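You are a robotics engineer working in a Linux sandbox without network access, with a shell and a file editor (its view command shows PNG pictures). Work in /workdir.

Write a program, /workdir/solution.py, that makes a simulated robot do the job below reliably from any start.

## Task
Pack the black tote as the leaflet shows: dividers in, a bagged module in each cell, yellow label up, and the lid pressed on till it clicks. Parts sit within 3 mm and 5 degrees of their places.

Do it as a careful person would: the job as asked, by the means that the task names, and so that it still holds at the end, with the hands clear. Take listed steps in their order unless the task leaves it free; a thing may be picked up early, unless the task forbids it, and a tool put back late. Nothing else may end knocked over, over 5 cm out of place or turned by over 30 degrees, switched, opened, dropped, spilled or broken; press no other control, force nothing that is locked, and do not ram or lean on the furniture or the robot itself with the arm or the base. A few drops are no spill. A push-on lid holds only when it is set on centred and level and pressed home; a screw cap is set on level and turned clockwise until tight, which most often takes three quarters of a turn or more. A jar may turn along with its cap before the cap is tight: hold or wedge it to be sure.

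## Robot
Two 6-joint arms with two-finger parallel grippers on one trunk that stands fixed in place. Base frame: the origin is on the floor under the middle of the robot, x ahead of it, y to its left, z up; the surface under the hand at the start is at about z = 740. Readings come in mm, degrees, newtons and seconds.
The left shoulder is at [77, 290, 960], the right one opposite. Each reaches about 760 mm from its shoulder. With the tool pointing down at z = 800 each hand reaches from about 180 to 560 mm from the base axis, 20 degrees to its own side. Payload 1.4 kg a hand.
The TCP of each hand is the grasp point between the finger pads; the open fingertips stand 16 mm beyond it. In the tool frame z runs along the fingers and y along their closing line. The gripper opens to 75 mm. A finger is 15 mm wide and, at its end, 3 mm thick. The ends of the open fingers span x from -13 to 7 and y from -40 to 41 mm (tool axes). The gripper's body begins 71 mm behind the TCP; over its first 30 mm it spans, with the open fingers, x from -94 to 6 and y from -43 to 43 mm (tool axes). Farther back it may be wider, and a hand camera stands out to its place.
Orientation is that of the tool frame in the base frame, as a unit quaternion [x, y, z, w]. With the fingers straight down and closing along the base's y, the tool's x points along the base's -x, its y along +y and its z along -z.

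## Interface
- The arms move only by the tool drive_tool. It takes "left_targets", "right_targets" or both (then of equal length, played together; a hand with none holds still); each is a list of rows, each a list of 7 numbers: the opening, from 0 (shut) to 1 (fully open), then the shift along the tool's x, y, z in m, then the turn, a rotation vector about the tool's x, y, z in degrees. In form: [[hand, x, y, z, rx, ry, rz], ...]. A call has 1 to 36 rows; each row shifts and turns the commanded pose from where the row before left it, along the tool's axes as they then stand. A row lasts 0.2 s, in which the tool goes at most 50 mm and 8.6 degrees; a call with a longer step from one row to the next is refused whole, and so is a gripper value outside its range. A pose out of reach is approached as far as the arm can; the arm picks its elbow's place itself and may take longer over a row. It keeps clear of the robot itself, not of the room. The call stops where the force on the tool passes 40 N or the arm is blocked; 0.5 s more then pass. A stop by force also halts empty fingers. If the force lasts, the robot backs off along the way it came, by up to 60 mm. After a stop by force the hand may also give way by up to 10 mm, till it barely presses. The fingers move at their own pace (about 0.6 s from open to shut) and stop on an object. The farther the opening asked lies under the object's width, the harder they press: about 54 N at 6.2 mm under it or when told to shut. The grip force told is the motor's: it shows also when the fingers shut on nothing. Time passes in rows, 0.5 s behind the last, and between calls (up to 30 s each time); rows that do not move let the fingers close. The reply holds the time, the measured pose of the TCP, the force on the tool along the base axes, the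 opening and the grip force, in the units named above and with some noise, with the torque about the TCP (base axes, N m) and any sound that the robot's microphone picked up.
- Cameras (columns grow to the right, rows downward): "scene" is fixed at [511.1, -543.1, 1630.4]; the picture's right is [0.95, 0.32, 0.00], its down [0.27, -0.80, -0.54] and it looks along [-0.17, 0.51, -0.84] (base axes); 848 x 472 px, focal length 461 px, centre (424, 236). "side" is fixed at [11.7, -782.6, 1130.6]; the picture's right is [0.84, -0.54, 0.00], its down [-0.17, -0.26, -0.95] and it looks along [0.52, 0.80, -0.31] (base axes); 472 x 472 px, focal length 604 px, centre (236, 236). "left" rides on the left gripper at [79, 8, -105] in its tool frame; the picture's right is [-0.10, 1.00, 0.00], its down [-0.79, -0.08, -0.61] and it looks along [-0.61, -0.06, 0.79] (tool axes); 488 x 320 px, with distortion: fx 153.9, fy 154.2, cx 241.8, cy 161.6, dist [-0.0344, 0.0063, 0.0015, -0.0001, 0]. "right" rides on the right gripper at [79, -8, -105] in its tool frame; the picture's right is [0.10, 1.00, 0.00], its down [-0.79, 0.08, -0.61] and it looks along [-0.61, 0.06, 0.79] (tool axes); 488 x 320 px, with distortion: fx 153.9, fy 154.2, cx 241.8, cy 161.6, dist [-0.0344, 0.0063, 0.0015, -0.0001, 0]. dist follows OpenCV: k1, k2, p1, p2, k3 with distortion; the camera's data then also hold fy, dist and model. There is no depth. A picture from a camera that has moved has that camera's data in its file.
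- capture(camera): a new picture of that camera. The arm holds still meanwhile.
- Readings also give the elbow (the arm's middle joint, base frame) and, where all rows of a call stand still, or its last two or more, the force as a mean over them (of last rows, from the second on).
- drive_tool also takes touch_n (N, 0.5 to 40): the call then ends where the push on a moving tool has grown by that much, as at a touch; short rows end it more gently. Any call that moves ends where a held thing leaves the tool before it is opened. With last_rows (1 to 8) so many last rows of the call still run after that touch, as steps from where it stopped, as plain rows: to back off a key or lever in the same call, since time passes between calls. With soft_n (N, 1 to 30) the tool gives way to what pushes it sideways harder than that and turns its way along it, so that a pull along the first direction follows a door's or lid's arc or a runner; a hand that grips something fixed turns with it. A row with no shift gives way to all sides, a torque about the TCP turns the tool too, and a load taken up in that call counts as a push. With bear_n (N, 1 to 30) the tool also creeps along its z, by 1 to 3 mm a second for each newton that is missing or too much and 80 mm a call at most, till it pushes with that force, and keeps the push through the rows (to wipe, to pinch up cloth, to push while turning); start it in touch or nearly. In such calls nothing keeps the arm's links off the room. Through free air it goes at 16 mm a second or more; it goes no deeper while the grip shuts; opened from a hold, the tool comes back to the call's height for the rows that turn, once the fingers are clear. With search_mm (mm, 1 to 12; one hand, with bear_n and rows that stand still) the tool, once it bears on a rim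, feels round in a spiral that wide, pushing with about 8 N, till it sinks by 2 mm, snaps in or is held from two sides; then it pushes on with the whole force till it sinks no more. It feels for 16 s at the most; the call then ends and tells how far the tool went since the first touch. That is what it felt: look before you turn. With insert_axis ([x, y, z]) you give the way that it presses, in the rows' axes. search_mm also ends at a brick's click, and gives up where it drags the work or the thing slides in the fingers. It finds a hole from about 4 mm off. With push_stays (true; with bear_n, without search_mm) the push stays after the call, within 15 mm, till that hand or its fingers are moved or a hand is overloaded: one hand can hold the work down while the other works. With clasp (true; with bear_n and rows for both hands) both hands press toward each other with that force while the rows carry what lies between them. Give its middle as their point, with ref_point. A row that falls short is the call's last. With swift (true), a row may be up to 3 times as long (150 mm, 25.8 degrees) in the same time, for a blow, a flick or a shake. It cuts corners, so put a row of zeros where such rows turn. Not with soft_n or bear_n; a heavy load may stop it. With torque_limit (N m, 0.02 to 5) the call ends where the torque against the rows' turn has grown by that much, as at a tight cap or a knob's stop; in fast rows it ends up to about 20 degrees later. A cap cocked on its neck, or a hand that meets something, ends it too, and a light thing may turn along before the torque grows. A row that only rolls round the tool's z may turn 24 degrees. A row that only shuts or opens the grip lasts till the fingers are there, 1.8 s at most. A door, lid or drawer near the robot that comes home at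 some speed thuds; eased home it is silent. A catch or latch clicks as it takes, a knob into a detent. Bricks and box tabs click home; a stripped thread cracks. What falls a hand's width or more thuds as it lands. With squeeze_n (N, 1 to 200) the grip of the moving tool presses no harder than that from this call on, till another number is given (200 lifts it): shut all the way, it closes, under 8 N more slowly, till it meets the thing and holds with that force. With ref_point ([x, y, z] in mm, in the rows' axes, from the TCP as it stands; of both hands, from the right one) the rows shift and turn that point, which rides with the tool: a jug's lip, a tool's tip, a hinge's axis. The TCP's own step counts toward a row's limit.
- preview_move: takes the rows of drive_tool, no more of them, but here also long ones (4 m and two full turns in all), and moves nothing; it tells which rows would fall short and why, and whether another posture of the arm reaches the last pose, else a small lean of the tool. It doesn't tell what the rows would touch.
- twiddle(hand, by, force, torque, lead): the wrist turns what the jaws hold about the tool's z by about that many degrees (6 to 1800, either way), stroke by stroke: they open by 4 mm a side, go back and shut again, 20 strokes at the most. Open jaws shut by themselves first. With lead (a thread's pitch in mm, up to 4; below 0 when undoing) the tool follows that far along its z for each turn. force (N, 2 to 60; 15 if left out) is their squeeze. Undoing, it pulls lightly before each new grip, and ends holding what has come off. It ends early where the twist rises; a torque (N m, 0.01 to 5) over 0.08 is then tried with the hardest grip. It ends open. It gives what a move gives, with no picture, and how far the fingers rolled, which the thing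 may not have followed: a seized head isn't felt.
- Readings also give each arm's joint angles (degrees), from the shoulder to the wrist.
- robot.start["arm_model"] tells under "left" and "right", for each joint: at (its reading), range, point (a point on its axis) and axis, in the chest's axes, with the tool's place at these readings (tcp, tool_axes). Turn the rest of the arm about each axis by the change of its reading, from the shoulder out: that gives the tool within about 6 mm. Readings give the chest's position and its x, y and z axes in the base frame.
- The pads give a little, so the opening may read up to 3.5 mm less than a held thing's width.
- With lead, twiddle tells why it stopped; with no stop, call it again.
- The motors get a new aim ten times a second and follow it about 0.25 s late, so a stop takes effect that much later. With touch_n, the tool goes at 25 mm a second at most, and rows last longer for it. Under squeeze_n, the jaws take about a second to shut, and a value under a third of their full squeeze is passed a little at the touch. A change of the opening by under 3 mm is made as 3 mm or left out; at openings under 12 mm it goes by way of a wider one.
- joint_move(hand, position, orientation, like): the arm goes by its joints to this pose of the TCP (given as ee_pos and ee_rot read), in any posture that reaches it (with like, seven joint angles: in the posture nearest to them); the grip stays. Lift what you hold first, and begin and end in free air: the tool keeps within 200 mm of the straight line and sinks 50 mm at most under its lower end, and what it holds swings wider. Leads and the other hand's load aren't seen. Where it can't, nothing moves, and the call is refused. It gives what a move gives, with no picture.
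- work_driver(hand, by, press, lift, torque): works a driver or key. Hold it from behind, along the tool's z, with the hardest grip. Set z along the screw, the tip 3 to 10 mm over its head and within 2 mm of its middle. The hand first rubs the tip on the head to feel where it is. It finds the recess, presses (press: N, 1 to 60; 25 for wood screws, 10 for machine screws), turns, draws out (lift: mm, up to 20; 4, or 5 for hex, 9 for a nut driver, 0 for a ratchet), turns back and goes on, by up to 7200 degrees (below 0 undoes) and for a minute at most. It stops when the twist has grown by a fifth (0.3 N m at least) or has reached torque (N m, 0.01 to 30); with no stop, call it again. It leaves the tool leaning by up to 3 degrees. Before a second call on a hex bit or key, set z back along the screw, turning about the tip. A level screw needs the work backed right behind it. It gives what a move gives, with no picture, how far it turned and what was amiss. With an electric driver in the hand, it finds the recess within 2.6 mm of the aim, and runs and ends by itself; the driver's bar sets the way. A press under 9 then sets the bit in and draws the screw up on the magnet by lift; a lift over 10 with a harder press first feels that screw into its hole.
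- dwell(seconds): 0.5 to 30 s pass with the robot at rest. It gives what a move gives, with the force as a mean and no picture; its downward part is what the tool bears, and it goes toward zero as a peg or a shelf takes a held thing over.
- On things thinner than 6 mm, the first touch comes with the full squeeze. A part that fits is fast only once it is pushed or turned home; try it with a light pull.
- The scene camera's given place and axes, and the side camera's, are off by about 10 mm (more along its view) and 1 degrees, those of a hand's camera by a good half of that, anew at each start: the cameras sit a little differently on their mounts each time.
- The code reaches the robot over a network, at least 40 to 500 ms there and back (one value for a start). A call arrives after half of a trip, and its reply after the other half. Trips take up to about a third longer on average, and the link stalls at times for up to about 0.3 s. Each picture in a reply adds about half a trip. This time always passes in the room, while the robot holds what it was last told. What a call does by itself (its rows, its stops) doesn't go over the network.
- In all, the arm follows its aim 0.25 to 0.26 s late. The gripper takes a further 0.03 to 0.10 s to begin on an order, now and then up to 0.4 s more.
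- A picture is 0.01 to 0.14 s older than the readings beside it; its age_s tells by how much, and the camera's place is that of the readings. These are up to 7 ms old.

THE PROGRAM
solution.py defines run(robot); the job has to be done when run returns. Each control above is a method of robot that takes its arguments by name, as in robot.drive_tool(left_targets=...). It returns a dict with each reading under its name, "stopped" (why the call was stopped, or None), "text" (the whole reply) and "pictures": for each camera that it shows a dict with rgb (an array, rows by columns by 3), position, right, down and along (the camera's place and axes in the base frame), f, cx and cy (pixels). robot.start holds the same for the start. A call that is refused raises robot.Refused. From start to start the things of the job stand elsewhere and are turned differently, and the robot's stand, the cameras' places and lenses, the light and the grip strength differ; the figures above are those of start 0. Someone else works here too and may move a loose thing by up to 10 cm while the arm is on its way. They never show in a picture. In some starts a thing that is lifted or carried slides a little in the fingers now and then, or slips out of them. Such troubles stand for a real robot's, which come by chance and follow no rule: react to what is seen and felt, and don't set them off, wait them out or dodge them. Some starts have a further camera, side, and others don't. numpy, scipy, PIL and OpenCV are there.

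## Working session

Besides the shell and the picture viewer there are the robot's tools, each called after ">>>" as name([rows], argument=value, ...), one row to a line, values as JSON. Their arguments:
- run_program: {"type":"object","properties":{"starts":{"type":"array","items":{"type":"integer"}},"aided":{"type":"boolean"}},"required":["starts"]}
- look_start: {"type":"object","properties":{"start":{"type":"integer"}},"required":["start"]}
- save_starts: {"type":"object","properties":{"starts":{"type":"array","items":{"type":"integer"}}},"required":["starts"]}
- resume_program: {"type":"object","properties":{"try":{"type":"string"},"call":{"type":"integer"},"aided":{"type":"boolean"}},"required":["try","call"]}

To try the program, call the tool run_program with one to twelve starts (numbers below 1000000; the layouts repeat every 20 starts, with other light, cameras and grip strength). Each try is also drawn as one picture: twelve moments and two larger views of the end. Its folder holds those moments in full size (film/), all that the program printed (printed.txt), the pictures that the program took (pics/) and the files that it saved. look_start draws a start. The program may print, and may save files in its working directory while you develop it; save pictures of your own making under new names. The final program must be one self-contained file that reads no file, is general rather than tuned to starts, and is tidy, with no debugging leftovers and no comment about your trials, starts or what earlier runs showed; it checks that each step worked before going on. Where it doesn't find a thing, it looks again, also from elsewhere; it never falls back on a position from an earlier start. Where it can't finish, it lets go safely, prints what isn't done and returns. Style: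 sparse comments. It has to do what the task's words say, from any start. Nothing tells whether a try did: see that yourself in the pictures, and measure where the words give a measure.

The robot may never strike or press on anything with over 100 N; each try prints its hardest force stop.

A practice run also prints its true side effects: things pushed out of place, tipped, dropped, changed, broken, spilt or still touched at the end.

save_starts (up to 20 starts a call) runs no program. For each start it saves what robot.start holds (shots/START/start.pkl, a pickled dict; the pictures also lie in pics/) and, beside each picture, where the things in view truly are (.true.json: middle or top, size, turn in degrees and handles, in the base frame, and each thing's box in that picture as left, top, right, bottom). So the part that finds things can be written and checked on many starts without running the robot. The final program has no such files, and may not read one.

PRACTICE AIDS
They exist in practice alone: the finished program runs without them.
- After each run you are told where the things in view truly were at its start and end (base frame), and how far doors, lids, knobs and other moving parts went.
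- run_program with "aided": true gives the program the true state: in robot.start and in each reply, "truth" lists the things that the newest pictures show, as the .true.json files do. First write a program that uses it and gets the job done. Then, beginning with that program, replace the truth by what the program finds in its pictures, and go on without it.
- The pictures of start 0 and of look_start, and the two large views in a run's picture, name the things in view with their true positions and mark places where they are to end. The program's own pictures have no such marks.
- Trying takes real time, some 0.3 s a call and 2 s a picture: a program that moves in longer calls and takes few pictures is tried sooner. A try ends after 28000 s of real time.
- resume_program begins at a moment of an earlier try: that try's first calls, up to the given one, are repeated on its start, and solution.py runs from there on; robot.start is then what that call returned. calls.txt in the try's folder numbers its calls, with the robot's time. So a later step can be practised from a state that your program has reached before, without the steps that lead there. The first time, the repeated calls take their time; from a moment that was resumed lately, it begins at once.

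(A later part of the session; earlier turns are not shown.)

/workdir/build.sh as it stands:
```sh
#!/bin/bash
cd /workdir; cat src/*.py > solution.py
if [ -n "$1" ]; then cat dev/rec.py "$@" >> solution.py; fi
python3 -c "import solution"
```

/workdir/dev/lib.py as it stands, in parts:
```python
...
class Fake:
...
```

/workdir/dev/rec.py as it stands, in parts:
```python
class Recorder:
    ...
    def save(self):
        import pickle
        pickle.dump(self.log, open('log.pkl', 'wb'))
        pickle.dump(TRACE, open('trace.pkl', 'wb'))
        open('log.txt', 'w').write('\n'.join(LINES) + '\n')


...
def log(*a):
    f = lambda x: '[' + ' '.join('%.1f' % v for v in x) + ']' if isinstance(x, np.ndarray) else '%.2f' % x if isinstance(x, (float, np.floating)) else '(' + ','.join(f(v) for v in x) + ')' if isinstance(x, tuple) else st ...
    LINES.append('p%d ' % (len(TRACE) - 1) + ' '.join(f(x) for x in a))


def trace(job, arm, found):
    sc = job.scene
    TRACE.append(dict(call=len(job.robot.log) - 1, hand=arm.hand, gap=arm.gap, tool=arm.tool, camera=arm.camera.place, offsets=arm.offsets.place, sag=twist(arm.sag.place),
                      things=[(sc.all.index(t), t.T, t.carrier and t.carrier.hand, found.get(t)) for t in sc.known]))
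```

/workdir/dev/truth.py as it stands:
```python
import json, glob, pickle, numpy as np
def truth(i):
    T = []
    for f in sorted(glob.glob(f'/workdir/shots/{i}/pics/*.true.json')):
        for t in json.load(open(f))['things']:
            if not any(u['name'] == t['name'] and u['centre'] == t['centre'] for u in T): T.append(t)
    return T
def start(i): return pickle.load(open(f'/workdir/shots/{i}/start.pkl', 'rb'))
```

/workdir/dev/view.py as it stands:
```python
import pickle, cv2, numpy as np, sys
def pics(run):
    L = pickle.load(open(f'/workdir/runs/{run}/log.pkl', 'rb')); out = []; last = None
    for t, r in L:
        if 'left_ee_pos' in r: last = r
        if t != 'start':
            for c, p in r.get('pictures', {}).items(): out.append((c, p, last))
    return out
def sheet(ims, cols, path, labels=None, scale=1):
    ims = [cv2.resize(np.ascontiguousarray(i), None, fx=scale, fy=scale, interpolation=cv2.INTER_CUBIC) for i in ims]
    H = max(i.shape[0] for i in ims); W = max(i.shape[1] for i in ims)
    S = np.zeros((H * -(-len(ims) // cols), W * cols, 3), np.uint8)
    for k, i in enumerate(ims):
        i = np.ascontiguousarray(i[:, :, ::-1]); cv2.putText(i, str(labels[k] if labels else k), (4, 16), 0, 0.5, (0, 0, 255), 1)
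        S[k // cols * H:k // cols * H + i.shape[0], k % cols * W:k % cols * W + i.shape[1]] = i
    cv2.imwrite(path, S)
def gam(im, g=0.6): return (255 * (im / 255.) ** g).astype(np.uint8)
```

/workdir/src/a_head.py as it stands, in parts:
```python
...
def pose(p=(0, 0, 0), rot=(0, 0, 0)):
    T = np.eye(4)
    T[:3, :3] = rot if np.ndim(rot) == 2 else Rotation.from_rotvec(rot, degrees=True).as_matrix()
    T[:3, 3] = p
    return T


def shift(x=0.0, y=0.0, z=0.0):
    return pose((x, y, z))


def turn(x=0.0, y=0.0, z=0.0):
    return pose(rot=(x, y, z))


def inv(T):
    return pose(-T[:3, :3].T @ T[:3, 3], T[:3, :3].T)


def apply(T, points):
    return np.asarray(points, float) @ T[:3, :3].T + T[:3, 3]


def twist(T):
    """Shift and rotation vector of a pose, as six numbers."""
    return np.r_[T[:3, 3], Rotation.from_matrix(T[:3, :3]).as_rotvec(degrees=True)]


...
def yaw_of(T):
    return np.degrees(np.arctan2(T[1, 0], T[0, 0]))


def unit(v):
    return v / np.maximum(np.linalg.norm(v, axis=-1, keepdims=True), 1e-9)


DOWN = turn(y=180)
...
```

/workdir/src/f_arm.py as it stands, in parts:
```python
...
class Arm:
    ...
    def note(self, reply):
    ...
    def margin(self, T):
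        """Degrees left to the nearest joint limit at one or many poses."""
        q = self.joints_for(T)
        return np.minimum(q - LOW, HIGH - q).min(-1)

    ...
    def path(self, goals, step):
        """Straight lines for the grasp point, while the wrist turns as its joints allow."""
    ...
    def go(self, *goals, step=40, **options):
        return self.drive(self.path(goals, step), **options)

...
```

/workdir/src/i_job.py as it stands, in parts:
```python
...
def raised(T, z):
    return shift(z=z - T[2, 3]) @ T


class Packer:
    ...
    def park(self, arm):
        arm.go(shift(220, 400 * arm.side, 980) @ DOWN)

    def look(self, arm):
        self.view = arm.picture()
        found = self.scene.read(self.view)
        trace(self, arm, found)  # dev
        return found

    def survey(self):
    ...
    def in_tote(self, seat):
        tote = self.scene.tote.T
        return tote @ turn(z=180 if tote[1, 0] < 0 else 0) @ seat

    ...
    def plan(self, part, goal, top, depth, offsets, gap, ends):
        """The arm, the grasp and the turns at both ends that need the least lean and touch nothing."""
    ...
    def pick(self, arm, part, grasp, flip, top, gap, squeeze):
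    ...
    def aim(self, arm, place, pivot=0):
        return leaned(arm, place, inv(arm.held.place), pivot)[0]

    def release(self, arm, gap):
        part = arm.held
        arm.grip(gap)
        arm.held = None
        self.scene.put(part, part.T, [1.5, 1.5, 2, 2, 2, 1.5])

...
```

View /tmp/a.png

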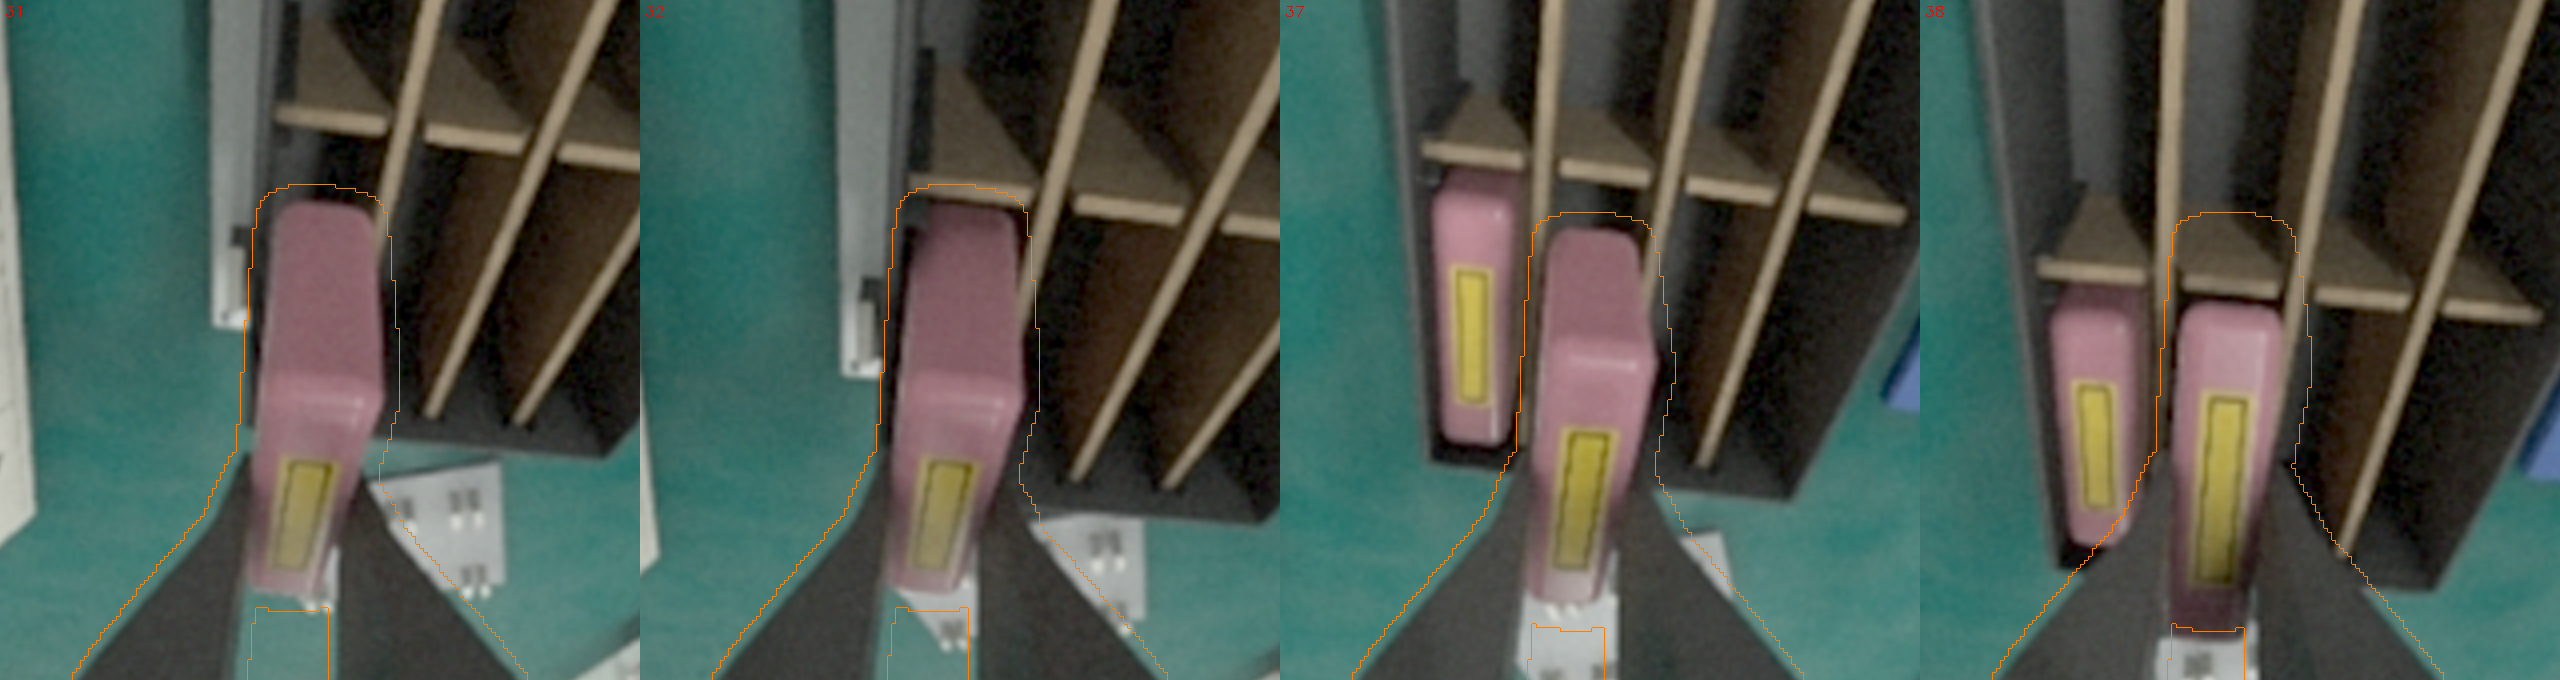

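```bash
cd /workdir && cat > /tmp/t.py <<'EOF'
import sys; sys.path.insert(0,'/workdir/dev')
from lib import *
F = Fake('007_start7'); TR = pickle.load(open('/workdir/runs/007_start7/trace.pkl','rb'))
for i in (31,32,33,37,38,43,44):
    t=TR[i]; r=F.L[t['call']][1]
    print('---',i)
    for x in r['truth']:
        if x['centre'][0]>340 and -100<x['centre'][1]<100 and x['centre'][0]<520: print('  ', {k:v for k,v in x.items() if k not in ('box','boxes','in_pictures')})
    for k,T,c,f in t['things']:
        if k in (1,4,5,6,7) or c: print('    est',k,apply(T,[0,0,29 if k>8 else 26]), twist(T)[3:], f)
EOF
python3 /tmp/t.py | cut -c1-220
```

```text
--- 31
   {'name': 'short divider', 'centre': [430.0, -21.0, 773.0], 'size': [119.0, 3.0, 52.0], 'yaw': 0.0, 'tilt': 0, 'foot_top_z': [747.0, 799.0]}
   {'name': 'long divider', 'centre': [398.0, -21.0, 773.0], 'size': [177.0, 3.0, 52.0], 'yaw': -90.0, 'tilt': 0, 'foot_top_z': [747.0, 799.0]}
   {'name': 'long divider', 'centre': [429.0, -20.0, 773.0], 'size': [177.0, 3.0, 52.0], 'yaw': -90.0, 'tilt': 0, 'foot_top_z': [747.0, 799.0]}
   {'name': 'long divider', 'centre': [461.0, -21.0, 773.0], 'size': [177.0, 3.0, 52.0], 'yaw': -90.0, 'tilt': 0, 'foot_top_z': [747.0, 799.0]}
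   {'name': 'bagged module', 'centre': [477.0, 26.0, 845.0], 'size': [78.0, 21.0, 58.0], 'yaw': -90.0, 'tilt': 1, 'foot_top_z': [815.0, 874.0]}
   {'name': 'black tote', 'centre': [430.0, -20.0, 777.0], 'size': [185.0, 127.0, 68.0], 'yaw': -90.0, 'tilt': 0, 'foot_top_z': [743.0, 811.0]}
    est 1 [430.65 -18.85 766.  ] [ 0.    0.   90.31] (91, 106)
    est 4 [432.36 -19.31 773.77] [0.36 0.16 0.02] (29, 46)
    est 5 [398.49 -21.98 773.72] [  1.26   0.01 -90.11] (55, 79)
    est 6 [430.02 -19.91 776.44] [  0.35   0.68 -89.81] (53, 72)
    est 7 [461.27 -21.9  775.83] [ -0.26   0.89 -89.81] (29, 36)
    est 13 [477.1   26.85 844.99] [-0.29 -0.75 90.26] (38, 60)
--- 32
   {'name': 'short divider', 'centre': [430.0, -21.0, 773.0], 'size': [119.0, 3.0, 52.0], 'yaw': 0.0, 'tilt': 0, 'foot_top_z': [747.0, 799.0]}
   {'name': 'long divider', 'centre': [398.0, -21.0, 773.0], 'size': [177.0, 3.0, 52.0], 'yaw': -90.0, 'tilt': 0, 'foot_top_z': [747.0, 799.0]}
   {'name': 'long divider', 'centre': [429.0, -20.0, 773.0], 'size': [177.0, 3.0, 52.0], 'yaw': -90.0, 'tilt': 0, 'foot_top_z': [747.0, 799.0]}
   {'name': 'long divider', 'centre': [461.0, -21.0, 773.0], 'size': [177.0, 3.0, 52.0], 'yaw': -90.0, 'tilt': 0, 'foot_top_z': [747.0, 799.0]}
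   {'name': 'bagged module', 'centre': [477.0, 25.0, 818.0], 'size': [78.0, 21.0, 58.0], 'yaw': -90.0, 'tilt': 1, 'foot_top_z': [789.0, 847.0]}
   {'name': 'black tote', 'centre': [430.0, -20.0, 777.0], 'size': [185.0, 127.0, 68.0], 'yaw': -90.0, 'tilt': 0, 'foot_top_z': [743.0, 811.0]}
    est 1 [430.67 -18.76 766.  ] [ 0.    0.   90.28] (110, 119)
    est 4 [432.45 -19.26 773.64] [0.41 0.12 0.03] (25, 37)
    est 5 [398.5 -22.  773.6] [  1.28   0.03 -90.11] (51, 62)
    est 6 [430.02 -19.88 776.24] [  0.18   0.51 -89.79] (28, 50)
    est 7 [461.27 -21.96 775.94] [ -0.2    1.04 -89.79] (30, 38)
    est 13 [476.99  26.19 818.22] [ 0.06 -0.   90.59] (29, 56)
--- 33
   {'name': 'short divider', 'centre': [431.0, -20.0, 773.0], 'size': [119.0, 3.0, 52.0], 'yaw': -1.0, 'tilt': 0, 'foot_top_z': [747.0, 799.0]}
   {'name': 'long divider', 'centre': [399.0, -20.0, 773.0], 'size': [177.0, 3.0, 52.0], 'yaw': -90.0, 'tilt': 0, 'foot_top_z': [747.0, 799.0]}
   {'name': 'long divider', 'centre': [431.0, -19.0, 773.0], 'size': [177.0, 3.0, 52.0], 'yaw': -90.0, 'tilt': 0, 'foot_top_z': [747.0, 799.0]}
   {'name': 'long divider', 'centre': [462.0, -21.0, 773.0], 'size': [177.0, 3.0, 52.0], 'yaw': -90.0, 'tilt': 0, 'foot_top_z': [747.0, 799.0]}
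   {'name': 'bagged module', 'centre': [478.0, 27.0, 776.0], 'size': [78.0, 21.0, 58.0], 'yaw': -90.0, 'tilt': 0, 'foot_top_z': [747.0, 805.0]}
   {'name': 'black tote', 'centre': [431.0, -20.0, 777.0], 'size': [185.0, 127.0, 68.0], 'yaw': -90.0, 'tilt': 0, 'foot_top_z': [743.0, 811.0]}
    est 1 [430.74 -19.04 766.  ] [ 0.   0.  90.2] (126, 143)
    est 4 [432.52 -19.45 773.66] [ 0.38  0.17 -0.05] (33, 44)
    est 5 [398.6  -21.9  773.57] [  1.22   0.06 -90.14] (43, 58)
    est 6 [430.04 -19.87 776.23] [  0.13   0.53 -89.82] (30, 48)
    est 7 [461.27 -21.97 775.95] [ -0.2    1.01 -89.83] (38, 58)
--- 37
   {'name': 'short divider', 'centre': [431.0, -20.0, 773.0], 'size': [119.0, 3.0, 52.0], 'yaw': -1.0, 'tilt': 0, 'foot_top_z': [747.0, 799.0]}
   {'name': 'long divider', 'centre': [399.0, -20.0, 773.0], 'size': [177.0, 3.0, 52.0], 'yaw': -90.0, 'tilt': 0, 'foot_top_z': [747.0, 799.0]}
   {'name': 'long divider', 'centre': [431.0, -19.0, 773.0], 'size': [177.0, 3.0, 52.0], 'yaw': -90.0, 'tilt': 0, 'foot_top_z': [747.0, 799.0]}
   {'name': 'long divider', 'centre': [462.0, -21.0, 773.0], 'size': [177.0, 3.0, 52.0], 'yaw': -90.0, 'tilt': 0, 'foot_top_z': [747.0, 799.0]}
   {'name': 'bagged module', 'centre': [478.0, 27.0, 776.0], 'size': [78.0, 21.0, 58.0], 'yaw': -90.0, 'tilt': 0, 'foot_top_z': [747.0, 805.0]}
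   {'name': 'bagged module', 'centre': [446.0, 28.0, 838.0], 'size': [78.0, 21.0, 58.0], 'yaw': -90.0, 'tilt': 2, 'foot_top_z': [808.0, 867.0]}
   {'name': 'black tote', 'centre': [431.0, -20.0, 777.0], 'size': [185.0, 127.0, 68.0], 'yaw': -90.0, 'tilt': 0, 'foot_top_z': [743.0, 811.0]}
    est 1 [431.38 -18.85 766.  ] [ 0.    0.   90.18] (101, 121)
    est 4 [432.76 -18.95 773.71] [ 0.24  0.23 -0.1 ] (45, 61)
    est 5 [398.76 -21.54 773.27] [  1.13   0.18 -90.1 ] (72, 87)
    est 6 [430.33 -19.82 775.9 ] [  0.23   0.6  -89.86] (42, 47)
    est 7 [461.6  -21.89 775.58] [ -0.33   1.05 -89.77] (22, 31)
    est 14 [445.9   26.53 842.91] [-1.51 -1.95 90.62] (56, 72)
--- 38
   {'name': 'short divider', 'centre': [431.0, -19.0, 773.0], 'size': [119.0, 3.0, 52.0], 'yaw': -1.0, 'tilt': 0, 'foot_top_z': [747.0, 799.0]}
   {'name': 'long divider', 'centre': [399.0, -20.0, 773.0], 'size': [177.0, 3.0, 52.0], 'yaw': -90.0, 'tilt': 0, 'foot_top_z': [747.0, 799.0]}
   {'name': 'long divider', 'centre': [431.0, -19.0, 773.0], 'size': [177.0, 3.0, 52.0], 'yaw': -90.0, 'tilt': 0, 'foot_top_z': [747.0, 799.0]}
   {'name': 'long divider', 'centre': [462.0, -20.0, 773.0], 'size': [177.0, 3.0, 52.0], 'yaw': -90.0, 'tilt': 0, 'foot_top_z': [747.0, 799.0]}
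   {'name': 'bagged module', 'centre': [478.0, 27.0, 776.0], 'size': [78.0, 21.0, 58.0], 'yaw': -90.0, 'tilt': 0, 'foot_top_z': [747.0, 805.0]}
   {'name': 'bagged module', 'centre': [446.0, 23.0, 812.0], 'size': [78.0, 21.0, 58.0], 'yaw': -90.0, 'tilt': 25, 'foot_top_z': [769.0, 855.0]}
   {'name': 'black tote', 'centre': [431.0, -19.0, 777.0], 'size': [185.0, 127.0, 68.0], 'yaw': -90.0, 'tilt': 0, 'foot_top_z': [743.0, 811.0]}
    est 1 [431.32 -18.87 766.  ] [ 0.    0.   90.13] (58, 129)
    est 4 [432.74 -18.98 773.72] [ 0.21  0.23 -0.11] (7, 49)
    est 5 [398.71 -21.56 773.29] [  1.13   0.2  -90.11] (68, 97)
    est 6 [430.38 -19.84 775.89] [  0.25   0.56 -89.86] (53, 54)
    est 7 [461.56 -21.9  775.58] [ -0.3    1.07 -89.79] (24, 30)
    est 14 [445.96  13.25 814.84] [-1.9   2.11 89.91] (33, 72)
--- 43
   {'name': 'short divider', 'centre': [431.0, -20.0, 773.0], 'size': [119.0, 3.0, 52.0], 'yaw': 0.0, 'tilt': 0, 'foot_top_z': [747.0, 799.0]}
   {'name': 'long divider', 'centre': [401.0, -20.0, 773.0], 'size': [177.0, 3.0, 52.0], 'yaw': -90.0, 'tilt': 0, 'foot_top_z': [747.0, 799.0]}
   {'name': 'long divider', 'centre': [431.0, -19.0, 773.0], 'size': [177.0, 3.0, 52.0], 'yaw': -90.0, 'tilt': 0, 'foot_top_z': [747.0, 799.0]}
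   {'name': 'long divider', 'centre': [462.0, -20.0, 773.0], 'size': [177.0, 3.0, 52.0], 'yaw': -90.0, 'tilt': 0, 'foot_top_z': [747.0, 799.0]}
   {'name': 'bagged module', 'centre': [415.0, 27.0, 831.0], 'size': [78.0, 21.0, 58.0], 'yaw': -90.0, 'tilt': 3, 'foot_top_z': [801.0, 860.0]}
   {'name': 'bagged module', 'centre': [478.0, 30.0, 776.0], 'size': [78.0, 21.0, 58.0], 'yaw': -93.0, 'tilt': 0, 'foot_top_z': [747.0, 805.0]}
   {'name': 'bagged module', 'centre': [448.0, 24.0, 805.0], 'size': [78.0, 21.0, 58.0], 'yaw': -89.0, 'tilt': 31, 'foot_top_z': [760.0, 850.0]}
   {'name': 'black tote', 'centre': [431.0, -19.0, 777.0], 'size': [185.0, 127.0, 68.0], 'yaw': -90.0, 'tilt': 0, 'foot_top_z': [743.0, 811.0]}
    est 1 [431.34 -18.7  766.  ] [ 0.    0.   90.15] (83, 119)
    est 4 [432.91 -18.64 773.71] [0.12 0.23 0.04] (40, 52)
    est 5 [399.41 -21.52 773.74] [  0.73   0.36 -89.92] (37, 56)
    est 6 [430.79 -19.78 776.29] [  0.05   0.58 -89.78] (7, 52)
    est 7 [461.69 -21.85 775.54] [ -0.15   0.85 -89.7 ] (49, 72)
    est 9 [414.2   25.32 838.9 ] [-2.92 -2.47 90.35] (51, 83)
--- 44
   {'name': 'short divider', 'centre': [431.0, -20.0, 773.0], 'size': [119.0, 3.0, 52.0], 'yaw': 0.0, 'tilt': 0, 'foot_top_z': [747.0, 799.0]}
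   {'name': 'long divider', 'centre': [401.0, -20.0, 773.0], 'size': [177.0, 3.0, 52.0], 'yaw': -90.0, 'tilt': 0, 'foot_top_z': [747.0, 799.0]}
   {'name': 'long divider', 'centre': [431.0, -19.0, 773.0], 'size': [177.0, 3.0, 52.0], 'yaw': -90.0, 'tilt': 0, 'foot_top_z': [747.0, 799.0]}
   {'name': 'long divider', 'centre': [462.0, -20.0, 773.0], 'size': [177.0, 3.0, 52.0], 'yaw': -90.0, 'tilt': 0, 'foot_top_z': [747.0, 799.0]}
   {'name': 'bagged module', 'centre': [415.0, 22.0, 811.0], 'size': [78.0, 21.0, 58.0], 'yaw': -90.0, 'tilt': 26, 'foot_top_z': [767.0, 854.0]}
   {'name': 'bagged module', 'centre': [478.0, 30.0, 776.0], 'size': [78.0, 21.0, 58.0], 'yaw': -93.0, 'tilt': 0, 'foot_top_z': [747.0, 805.0]}
   {'name': 'bagged module', 'centre': [447.0, 24.0, 805.0], 'size': [78.0, 21.0, 58.0], 'yaw': -90.0, 'tilt': 31, 'foot_top_z': [760.0, 850.0]}
   {'name': 'black tote', 'centre': [431.0, -19.0, 777.0], 'size': [185.0, 127.0, 68.0], 'yaw': -90.0, 'tilt': 0, 'foot_top_z': [743.0, 811.0]}
    est 1 [431.31 -18.77 766.  ] [ 0.    0.   90.15] (60, 125)
    est 4 [432.87 -18.67 773.7 ] [0.1  0.24 0.02] (10, 48)
    est 5 [399.44 -21.54 773.75] [  0.74   0.31 -89.9 ] (54, 61)
    est 6 [430.8  -19.73 776.32] [ -0.05   0.56 -89.74] (23, 42)
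    est 7 [461.62 -21.84 775.47] [ -0.07   0.74 -89.69] (59, 82)
    est 9 [413.5   13.46 815.88] [-1.96  2.02 89.65] (33, 83)
```

```bash
cd /workdir && cat > dev/err.py <<'EOF'
"""err.py run [from to]: estimate minus truth of the held part and the tote at each look (aided runs)"""
import sys; sys.path.insert(0,'/workdir/dev')
from lib import *
run = glob.glob(f'/workdir/runs/{sys.argv[1]}*')[0].split('/')[-1]
F = Fake(run); TR = pickle.load(open(f'/workdir/runs/{run}/trace.pkl','rb'))
lo, hi = (int(sys.argv[2]), int(sys.argv[3])) if len(sys.argv) > 2 else (0, len(TR))
def name(k): return {1:('black tote',37),2:('lid',18.5),4:('short divider',26)}.get(k, ('long divider',26) if 4<k<8 else ('bagged module',29) if k>8 else None)
def err(k,T,tr):
    n,h = name(k); c = apply(T,[0,0,h]); cand=[x for x in tr if n in x['name'] and 'holder' not in x['name']]
    if not cand: return None
    x=min(cand,key=lambda x:np.linalg.norm(x['centre']-c))
    return '%s d=%s yaw %.0f tilt est %.0f true %d'%(n[:6], (c-x['centre']).round(1), (yaw_of(T)-x['yaw']+90)%180-90, np.degrees(np.arccos(min(1,T[2,2]))), x.get('tilt',0))
for i in range(lo,min(hi+1,len(TR))):
    t=TR[i]; tr=F.L[t['call']][1].get('truth',[])
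    out=[]
    for k,T,c,f in t['things']:
        if c: out.append('HELD %s %s'%(err(k,T,tr),f))
    for k,T,c,f in t['things']:
        if k==1 and out: out.append(str(err(k,T,tr))[6:30])
    if out: print(i,t['hand'][0],' | '.join(out))
EOF
python3 dev/err.py 007 0 56; python3 -c "
import json
d=json.load(open('/workdir/shots/0/pics/000_scene.true.json')); print(d.keys()); print([ (k,v) for k,v in d.items() if k!='things'])" | cut -c1-1500
```

```text
6 l HELD short  d=[ 1.  -0.   1.1] yaw 0 tilt est 0 true 0 (28, 28) |  d=[1.  0.3 0. ] yaw 0 t
7 l HELD short  d=[ 0.8 -0.8  0.9] yaw -0 tilt est 0 true 0 (28, 28) |  d=[ 1. -0.  0.] yaw 0 t
8 l HELD short  d=[ 0.8 -0.6  1. ] yaw -0 tilt est 0 true 0 (26, 27) |  d=[ 1.  -0.2  0. ] yaw 
12 l HELD long d d=[0.6 0.4 3.3] yaw 0 tilt est 1 true 1 (20, 22) |  d=[ 0.1 -0.7  0. ] yaw 
13 l HELD long d d=[0.  0.8 3. ] yaw 0 tilt est 0 true 0 (18, 21) |  d=[ 0.1 -0.8  0. ] yaw 
14 l HELD long d d=[0.7 0.1 3. ] yaw 0 tilt est 0 true 0 (20, 22) |  d=[ 0.1 -0.9  0. ] yaw 
18 l HELD long d d=[0.6 0.8 2.9] yaw -0 tilt est 1 true 1 (19, 21) |  d=[-0.2 -0.5  0. ] yaw 
19 l HELD long d d=[0.  0.2 2.9] yaw -0 tilt est 0 true 0 (18, 20) |  d=[-0.2 -0.6  0. ] yaw 
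20 l HELD long d d=[0.1 0.7 3.5] yaw -0 tilt est 0 true 0 (18, 21) |  d=[-0.2 -0.6  0. ] yaw 
24 l HELD long d d=[-0.5  1.   0.7] yaw -0 tilt est 3 true 3 (13, 16) |  d=[ 0.7 -0.6  0. ] yaw 
25 l HELD long d d=[0.1 1.5 2.2] yaw -0 tilt est 1 true 1 (15, 17) |  d=[ 0.7 -0.5  0. ] yaw 
26 l HELD long d d=[0.4 0.9 2. ] yaw -0 tilt est 0 true 0 (19, 19) |  d=[ 0.7 -0.5  0. ] yaw 
30 r HELD bagged d=[0.8 0.  1.7] yaw 0 tilt est 3 true 1 (37, 60) |  d=[0.4 0.8 0. ] yaw 0 t
31 r HELD bagged d=[ 0.1  0.8 -0. ] yaw 0 tilt est 1 true 1 (38, 60) |  d=[0.7 1.2 0. ] yaw 0 t
32 r HELD bagged d=[-0.   1.2  0.2] yaw 1 tilt est 0 true 1 (29, 56) |  d=[0.7 1.2 0. ] yaw 0 t
36 r HELD bagged d=[-0.7 -1.2  5.7] yaw -0 tilt est 4 true 3 (39, 60) |  d=[0.3 1.2 0. ] yaw 0 t
37 r HELD bagged d=[-0.1 -1.5  4.9] yaw 1 tilt est 2 true 2 (56, 72) |  d=[0.4 1.1 0. ] yaw 0 t
38 r HELD bagged d=[-0.  -9.8  2.8] yaw -0 tilt est 3 true 25 (33, 72) |  d=[0.3 0.1 0. ] yaw 0 t
42 r HELD bagged d=[-1.7 -1.1  8.1] yaw 0 tilt est 5 true 5 (42, 69) |  d=[0.4 0.3 0. ] yaw 0 t
43 r HELD bagged d=[-0.8 -1.7  7.9] yaw 0 tilt est 3 true 3 (51, 83) |  d=[ 0.3  0.3 -0. ] yaw 
44 r HELD bagged d=[-1.5 -8.5  4.9] yaw -0 tilt est 3 true 26 (33, 83) |  d=[ 0.3  0.2 -0. ] yaw 
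48 r HELD bagged d=[-0.8  0.2 -0.2] yaw 0 tilt est 1 true 1 (54, 65) |  d=[  1.4 -11.6  -7. ] y
49 r HELD bagged d=[-0.3  0.2  0.4] yaw 0 tilt est 0 true 1 (55, 65) |  d=[  1.4 -11.6  -7. ] y
50 r HELD bagged d=[-0.3  5.5 -4.4] yaw 0 tilt est 1 true 21 (15, 65) |  d=[ 1.3 -2.5 -7. ] yaw 
54 r HELD bagged d=[14.7 39.3 71.5] yaw 11 tilt est 6 true 8 (0, 40) |  d=[-40.7 134.4 -10. ] y
55 r HELD bagged d=[15.3 45.1 55.6] yaw 12 tilt est 5 true 8 (0, 42) |  d=[-40.7 134.4 -10. ] y
56 r HELD bagged d=[17.3 44.5 26.9] yaw 12 tilt est 3 true 8 (0, 42) |  d=[-40.7 134.4 -10. ] y
dict_keys(['time_s', 'things'])
[('time_s', 0.0)]
```

View /workdir/start0/pics/000_scene.png

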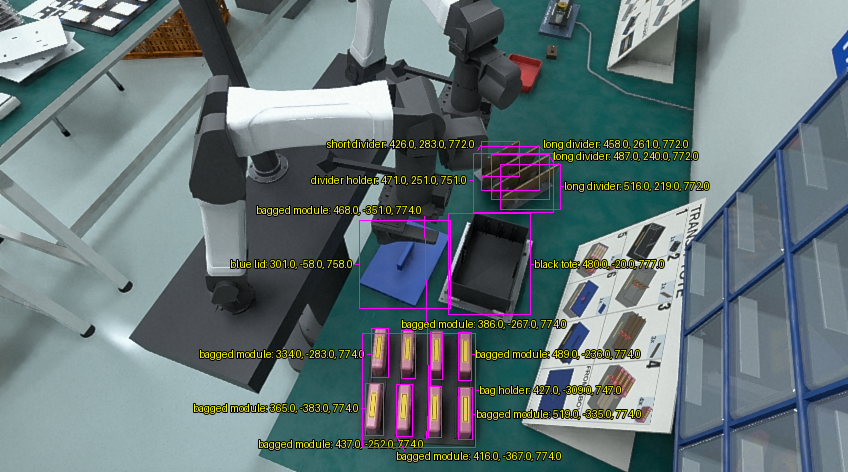

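```bash
cd /workdir && ls runs/002_start0/pics runs/003_start17/pics runs/004_start1/pics | grep -v json | tr '\n' ' '; cat dev/base.py; ls /tmp/*.png | head -50; tail -5 runs/007_start7/printed.txt
```

```text
runs/002_start0/pics: 000_left.png 000_right.png 000_scene.png 000_side.png 005_right.png 021_left.png 024_left.png 026_left.png 028_left.png 031_left.png 033_left.png 036_right.png 038_right.png 039_scene.png 040_side.png  runs/003_start17/pics: 000_left.png 000_right.png 000_scene.png 000_side.png  runs/004_start1/pics: 000_left.png 000_right.png 000_scene.png 000_side.png 002_left.png 004_right.png 007_right.png 009_right.png 012_right.png 014_right.png 016_right.png 019_right.png 029_right.png 040_right.png 042_right.png 044_right.png 047_right.png 049_right.png 051_right.png 054_right.png 056_right.png 058_right.png 061_right.png 063_right.png 066_right.png 068_left.png 070_left.png 073_left.png 075_left.png 078_left.png 080_left.png 081_scene.png 082_side.png import numpy as np, cv2, pickle, time
from scipy.spatial.transform import Rotation as Rot

DOWN = np.diag([-1.0, 1.0, -1.0])
def rz(a): return Rot.from_euler('z', a, degrees=True).as_matrix()
def ry(a): return Rot.from_euler('y', a, degrees=True).as_matrix()
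def rx(a): return Rot.from_euler('x', a, degrees=True).as_matrix()

class Dev:
    def __init__(s, robot):
        s.r = robot; s.last = robot.start; s.log = []
        s.cmd = {h: s.pose(h) for h in ('left', 'right')}
        s.open = {'left': 1.0, 'right': 1.0}
    def pose(s, h, rep=None):
        rep = rep or s.last
        return np.array(rep[h + '_ee_pos'], float), Rot.from_quat(rep[h + '_ee_rot']).as_matrix()
    def rows(s, p0, R0, p, R, o, step=45, astep=8):
        rv = Rot.from_matrix(R0.T @ R).as_rotvec(degrees=True)
        n = int(max(1, np.ceil(np.linalg.norm(p - p0) / step), np.ceil(np.linalg.norm(rv) / astep)))
        out = []; Rk = R0
        for k in range(n):
            out.append([o, *(Rk.T @ (p - p0) / n / 1000), *(rv / n)])
            Rk = Rk @ Rot.from_rotvec(rv / n, degrees=True).as_matrix()
        return [[float(x) for x in r] for r in out]
    def keep(s, tag, rep):
        s.log.append((tag, rep))
        if 'left_ee_pos' in rep: s.last = rep
        return rep
    def go(s, h, p, R, o=None, frm='read', tag='go', extra=0, step=45, **kw):
        p = np.array(p, float)
        if o is not None: s.open[h] = o
        p0, R0 = s.pose(h) if frm == 'read' else s.cmd[h]
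        rows = s.rows(p0, R0, p, R, s.open[h], step) + [[s.open[h], 0, 0, 0, 0, 0, 0]] * extra
        t0 = time.time()
        rep = s.keep(tag, s.r.drive_tool(**{h + '_targets': rows}, **kw))
        s.cmd[h] = (p, R)
        q, Q = s.pose(h)
        print(tag, h, 'rows', len(rows), 'err', np.round(q - p, 1), np.round(Rot.from_matrix(Q @ R.T).as_rotvec(degrees=True), 2), 'F', rep[h + '_force'], 'gap', rep[h+'_finger_gap'], 'stop', rep['stopped'], list(rep.get('pictures', {})), 't', rep['t'], 'real %.1f' % (time.time() - t0))
        return rep
    def cap(s, c, tag='cap'):
        return s.keep(tag, s.r.capture(camera=c))
    def save(s):
        pickle.dump([('start', s.r.start)] + s.log, open('log.pkl', 'wb'))
/tmp/a.png
```

```bash
cd /workdir && python3 -c "
import sys; sys.path.insert(0,'dev')
from view import *
import glob
fs=sorted(glob.glob('runs/004_start1/pics/0[4-6]*_right.png'))[:16]+sorted(glob.glob('runs/002_start0/pics/03[1368]*.png'))
sheet([cv2.imread(f)[:,:,::-1] for f in fs],5,'/tmp/a.png',[f[5:8]+f[-14:-4] for f in fs],0.6)"
```

```text
(no output)
```

View /tmp/a.png

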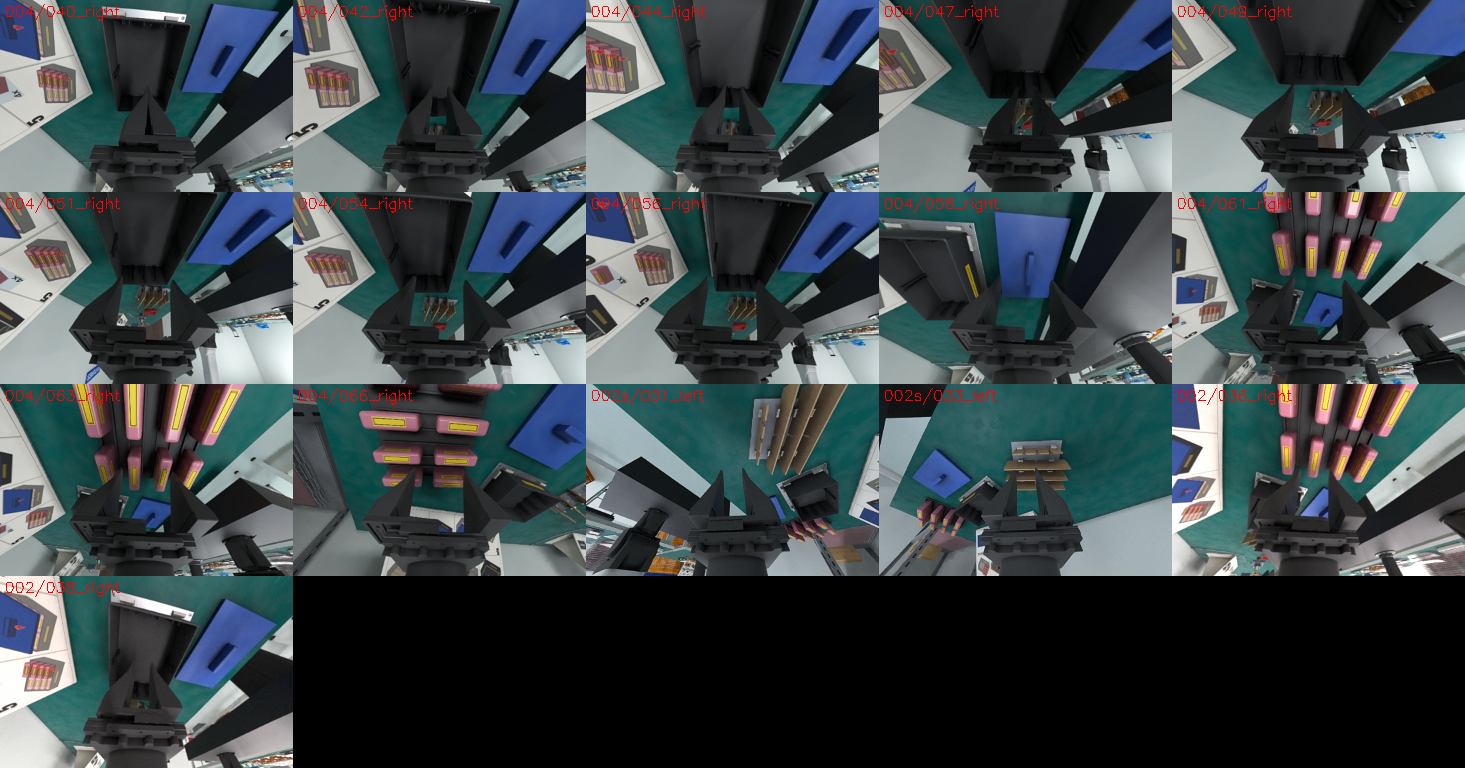

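```bash
cd /workdir && python3 -c "
import sys; sys.path.insert(0,'dev')
from view import *
ims=[]
for f,c in (('047',(90,0,400,170)),('049',(90,0,400,170))):
    im=cv2.imread('runs/004_start1/pics/%s_right.png'%f)[:,:,::-1].astype(np.float32)
    im=cv2.GaussianBlur(im,(0,0),0.7)[c[1]:c[3],c[0]:c[2]]
    ims.append(np.clip(im*3.5,0,255).astype(np.uint8))
sheet(ims,1,'/tmp/a.png',None,4)"
python3 - <<'EOF'
import sys; sys.path.insert(0,'/workdir/dev')
from truth import *
for t in truth(7):
    if 'module' not in t['name'] and 'divider' not in t['name']: print(t)
EOF
```

```text
{'name': 'blue lid', 'centre': [253.0, -31.0, 758.0], 'size': [192.0, 134.0, 37.0], 'yaw': -89.0, 'tilt': 0, 'foot_top_z': [740.0, 777.0], 'box': [141, 47, 243, 121]}
{'name': 'black tote', 'centre': [430.0, -20.0, 777.0], 'size': [185.0, 127.0, 68.0], 'yaw': -90.0, 'tilt': 0, 'foot_top_z': [743.0, 811.0], 'box': [171, 130, 249, 183]}
{'name': 'bag holder', 'centre': [365.0, -336.0, 747.0], 'size': [204.0, 204.0, 15.0], 'yaw': -125.0, 'tilt': 0, 'foot_top_z': [740.0, 755.0], 'box': [55, 87, 147, 176]}
```

View /tmp/a.png

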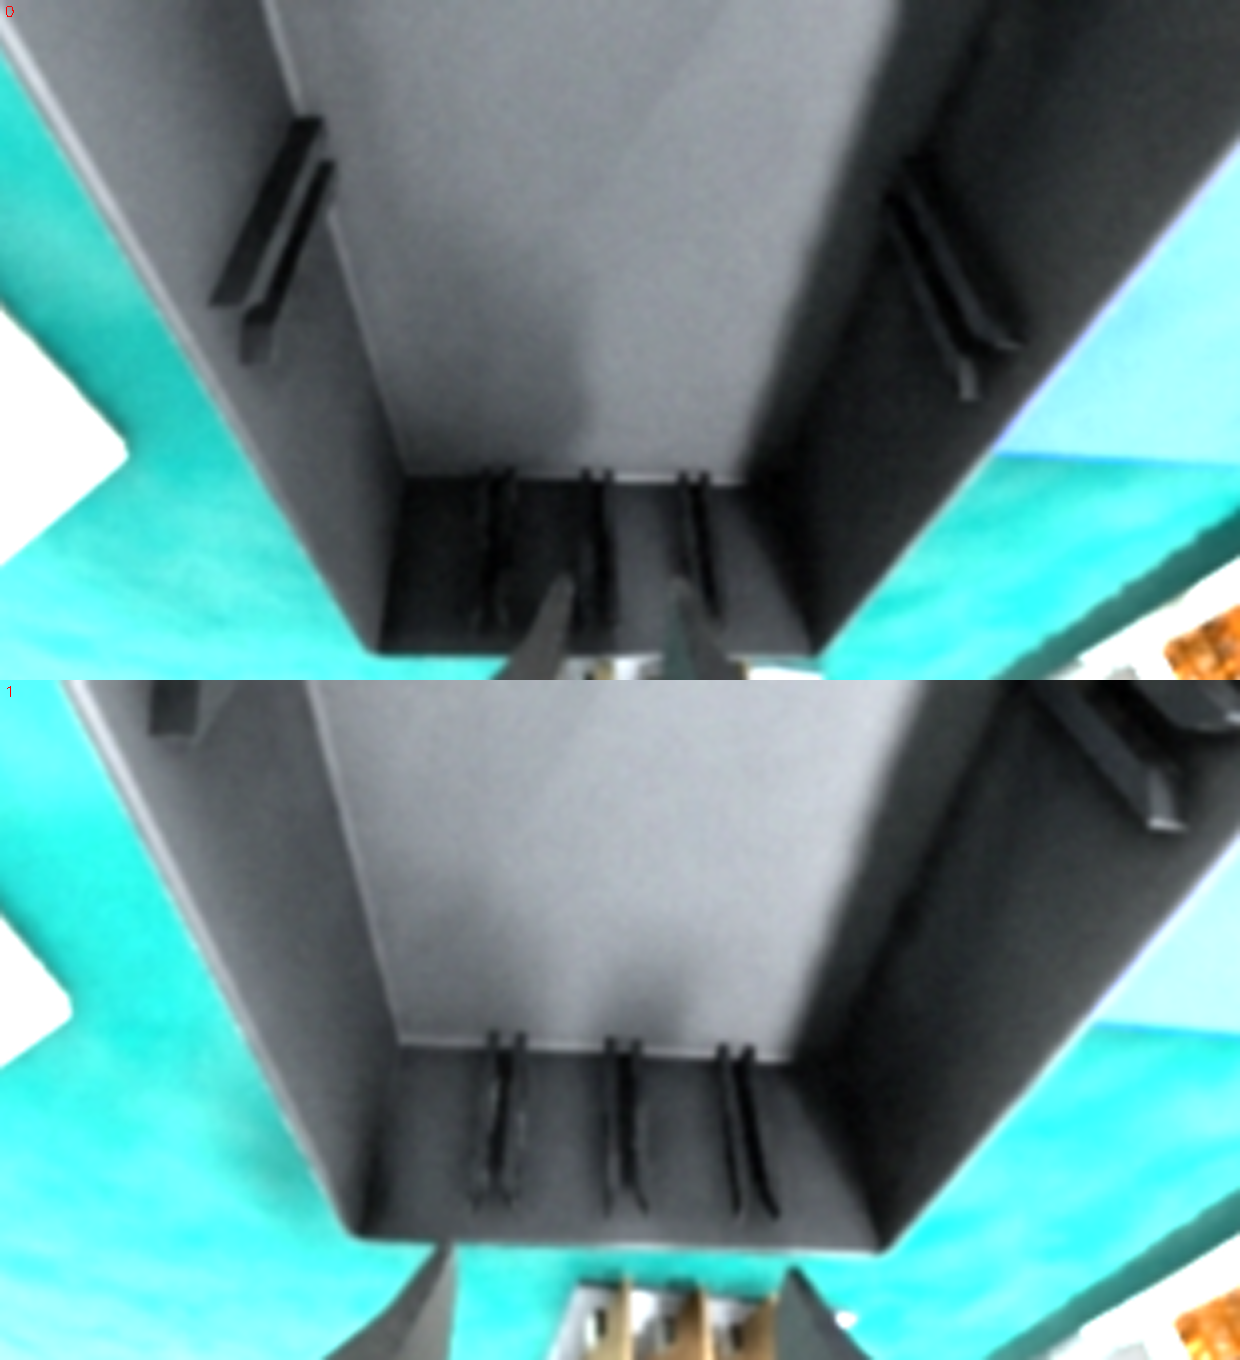

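```bash
cd /workdir && python3 - <<'EOF'
import sys; sys.path.insert(0,'/workdir/dev')
from truth import *
for i in range(20):
    for t in truth(i):
        if 'leaflet' in t['name']: print(i, t['centre'], t['size'], t['yaw'], end=' | ')
EOF
cat > dev/m_explore.py <<'EOF'


def aimed(eye, at, up):
    """tool pose whose z points from eye to at, x toward up"""
    z = unit(np.subtract(at, eye)); y = unit(np.cross(z, up)); return pose(at, np.array([np.cross(y, z), y, z]).T)


def run(robot):
    robot = Recorder(robot)
    try:
        job = Packer(robot); job.survey(); sc = job.scene
        L, R = job.arms
        c = sc.tote.T[:3, 3]
        def row(arm, v, n=1, still=0, **kw):
            v = np.array(v, float) / n
            r = robot.drive_tool(**{arm.hand + '_targets': [[arm.opening, *(v[:3] / 1000), *v[3:]]] * n + [[arm.opening, 0, 0, 0, 0, 0, 0]] * still}, **kw)
            a = arm.read; arm.note(r); log('row', np.array(v * n), n, still, 'went', twist(inv(a) @ arm.read), arm.force, r['t'])
        # leaflet
        L.opening = 1.0
        L.go(shift(c[0] - 60, c[1] + 150, 930) @ DOWN)
        for y, z, yaw in ((150, 850, 0), (130, 830, 25), (50, 850, 0), (60, 830, 25), (170, 880, 10)):
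            x = c[0] + 250 - 96.5 * (1 - (z - 740) / 265) - 42
            T = shift(x, c[1] + y, z) @ turn(z=-yaw) @ turn(y=-62) @ turn(z=90) @ DOWN
            log('leaflet', L.margin(T), L.go(T, step=25)); job.look(L)
        L.go(shift(c[0] - 60, c[1] + 150, 930) @ DOWN)
        # ribs
        L.opening = 0.0
        for x, y, z, yaw, pitch in ((0, 122, 790, 90, 5), (15, 122, 790, 90, 5), (-15, 150, 790, 90, 5), (-20, 20, 780, -90, -10), (0, 0, 775, 0, -25), (10, 20, 775, 0, -20), (25, -15, 775, 0, 0)):
            T = shift(c[0] + x, c[1] + y, z) @ turn(z=yaw) @ turn(y=-pitch) @ DOWN
            L.go(raised(L.tool, 860)); L.go(raised(T, 860)); log('rib', L.margin(T), L.go(T, step=20)); job.look(L)
        L.go(raised(L.tool, 900)); job.park(L)
        # settling
        R.opening = 0.5
        R.go(shift(c[0], c[1], 900) @ turn(z=90) @ turn(y=-10) @ DOWN)
        for _ in range(3): row(R, [0] * 6)
        for still in (0, 3):
            row(R, [0, 0, 20, 0, 0, 0], 2, still)
            for _ in range(3): row(R, [0] * 6)
            row(R, [0, 0, -20, 0, 0, 0], 2, still)
            for _ in range(2): row(R, [0] * 6)
        for axis in range(6):
            for v in (1, 1, 1, 1, -1, -1, -1, -1, 3, -3):
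                row(R, np.eye(6)[axis] * v * (1 if axis < 3 else 0.5), 1, 2)
        # hard grip
        part = sc.modules[3]
        arm, grasp, first, last = job.plan(part, job.in_tote(shift(44, 15, 6)), 58, 14, (0,), (42, 28), (770, 772))
        home = part.T
        job.pick(arm, part, grasp, first, 58, 42, 200)
        job.look(arm)
        for z in (25, 12, 0): arm.go(job.aim(arm, shift(z=z) @ home @ first), step=10); job.look(arm)
        job.release(arm, 40)
        arm.go(shift(z=80) @ arm.tool); job.look(arm)
    except Exception:
        import traceback
        print(traceback.format_exc()[-600:]); log(traceback.format_exc())
    robot.save()
EOF
./build.sh dev/m_explore.py
```

```text
(no output)
```

>>> run_program(starts=[7], aided=true)

```text
start 7: the program ran to its end; ended at 254 s after 157 calls; force stops 0; side effects: none; picture: runs/008_start7/film.png
truly, at the start (base frame, mm): short divider middle [350.0, 227.0, 772.0], turned -67.0 degrees; long divider middle [386.0, 242.0, 772.0], turned -67.0 degrees; long divider middle [419.0, 257.0, 772.0], turned -67.0 degrees; long divider middle [452.0, 271.0, 772.0], turned -67.0 degrees; bagged module middle [329.0, -246.0, 774.0], turned -125.0 degrees; bagged module middle [373.0, -278.0, 774.0], turned -125.0 degrees; bagged module middle [417.0, -309.0, 774.0], turned -125.0 degrees; bagged module middle [461.0, -340.0, 774.0], turned -125.0 degrees; bagged module middle [269.0, -331.0, 774.0], turned -125.0 degrees; bagged module middle [313.0, -362.0, 774.0], turned -125.0 degrees; bagged module middle [357.0, -394.0, 774.0], turned -125.0 degrees; bagged module middle [401.0, -425.0, 774.0], turned -125.0 degrees; blue lid middle [253.0, -31.0, 758.0], turned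 -89.0 degrees; black tote middle [430.0, -20.0, 777.0], turned -90.0 degrees; bag holder middle [365.0, -336.0, 747.0], turned -125.0 degrees; divider holder middle [402.0, 249.0, 751.0], turned -67.0 degrees
truly, at the end (base frame, mm): short divider middle [350.0, 227.0, 772.0], turned -67.0 degrees; long divider middle [386.0, 242.0, 772.0], turned -67.0 degrees; long divider middle [419.0, 257.0, 772.0], turned -67.0 degrees; long divider middle [452.0, 271.0, 772.0], turned -67.0 degrees; bagged module middle [329.0, -246.0, 774.0], turned -125.0 degrees; bagged module middle [373.0, -278.0, 774.0], turned -125.0 degrees; bagged module middle [417.0, -309.0, 774.0], turned -125.0 degrees; bagged module middle [461.0, -340.0, 774.0], turned -125.0 degrees; bagged module middle [268.0, -332.0, 774.0], turned -125.0 degrees; bagged module middle [313.0, -362.0, 774.0], turned -125.0 degrees; bagged module middle [357.0, -394.0, 774.0], turned -125.0 degrees; bagged module middle [401.0, -425.0, 774.0], turned -125.0 degrees; blue lid middle [253.0, -31.0, 758.0], turned -89.0 degrees; bag holder middle [365.0, -336.0, 747.0], turned -125.0 degrees; divider holder middle [402.0, 249.0, 751.0], turned -67.0 degrees; scrap tray middle [345.0, 650.0, 754.0], turned -93.0 degrees
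```

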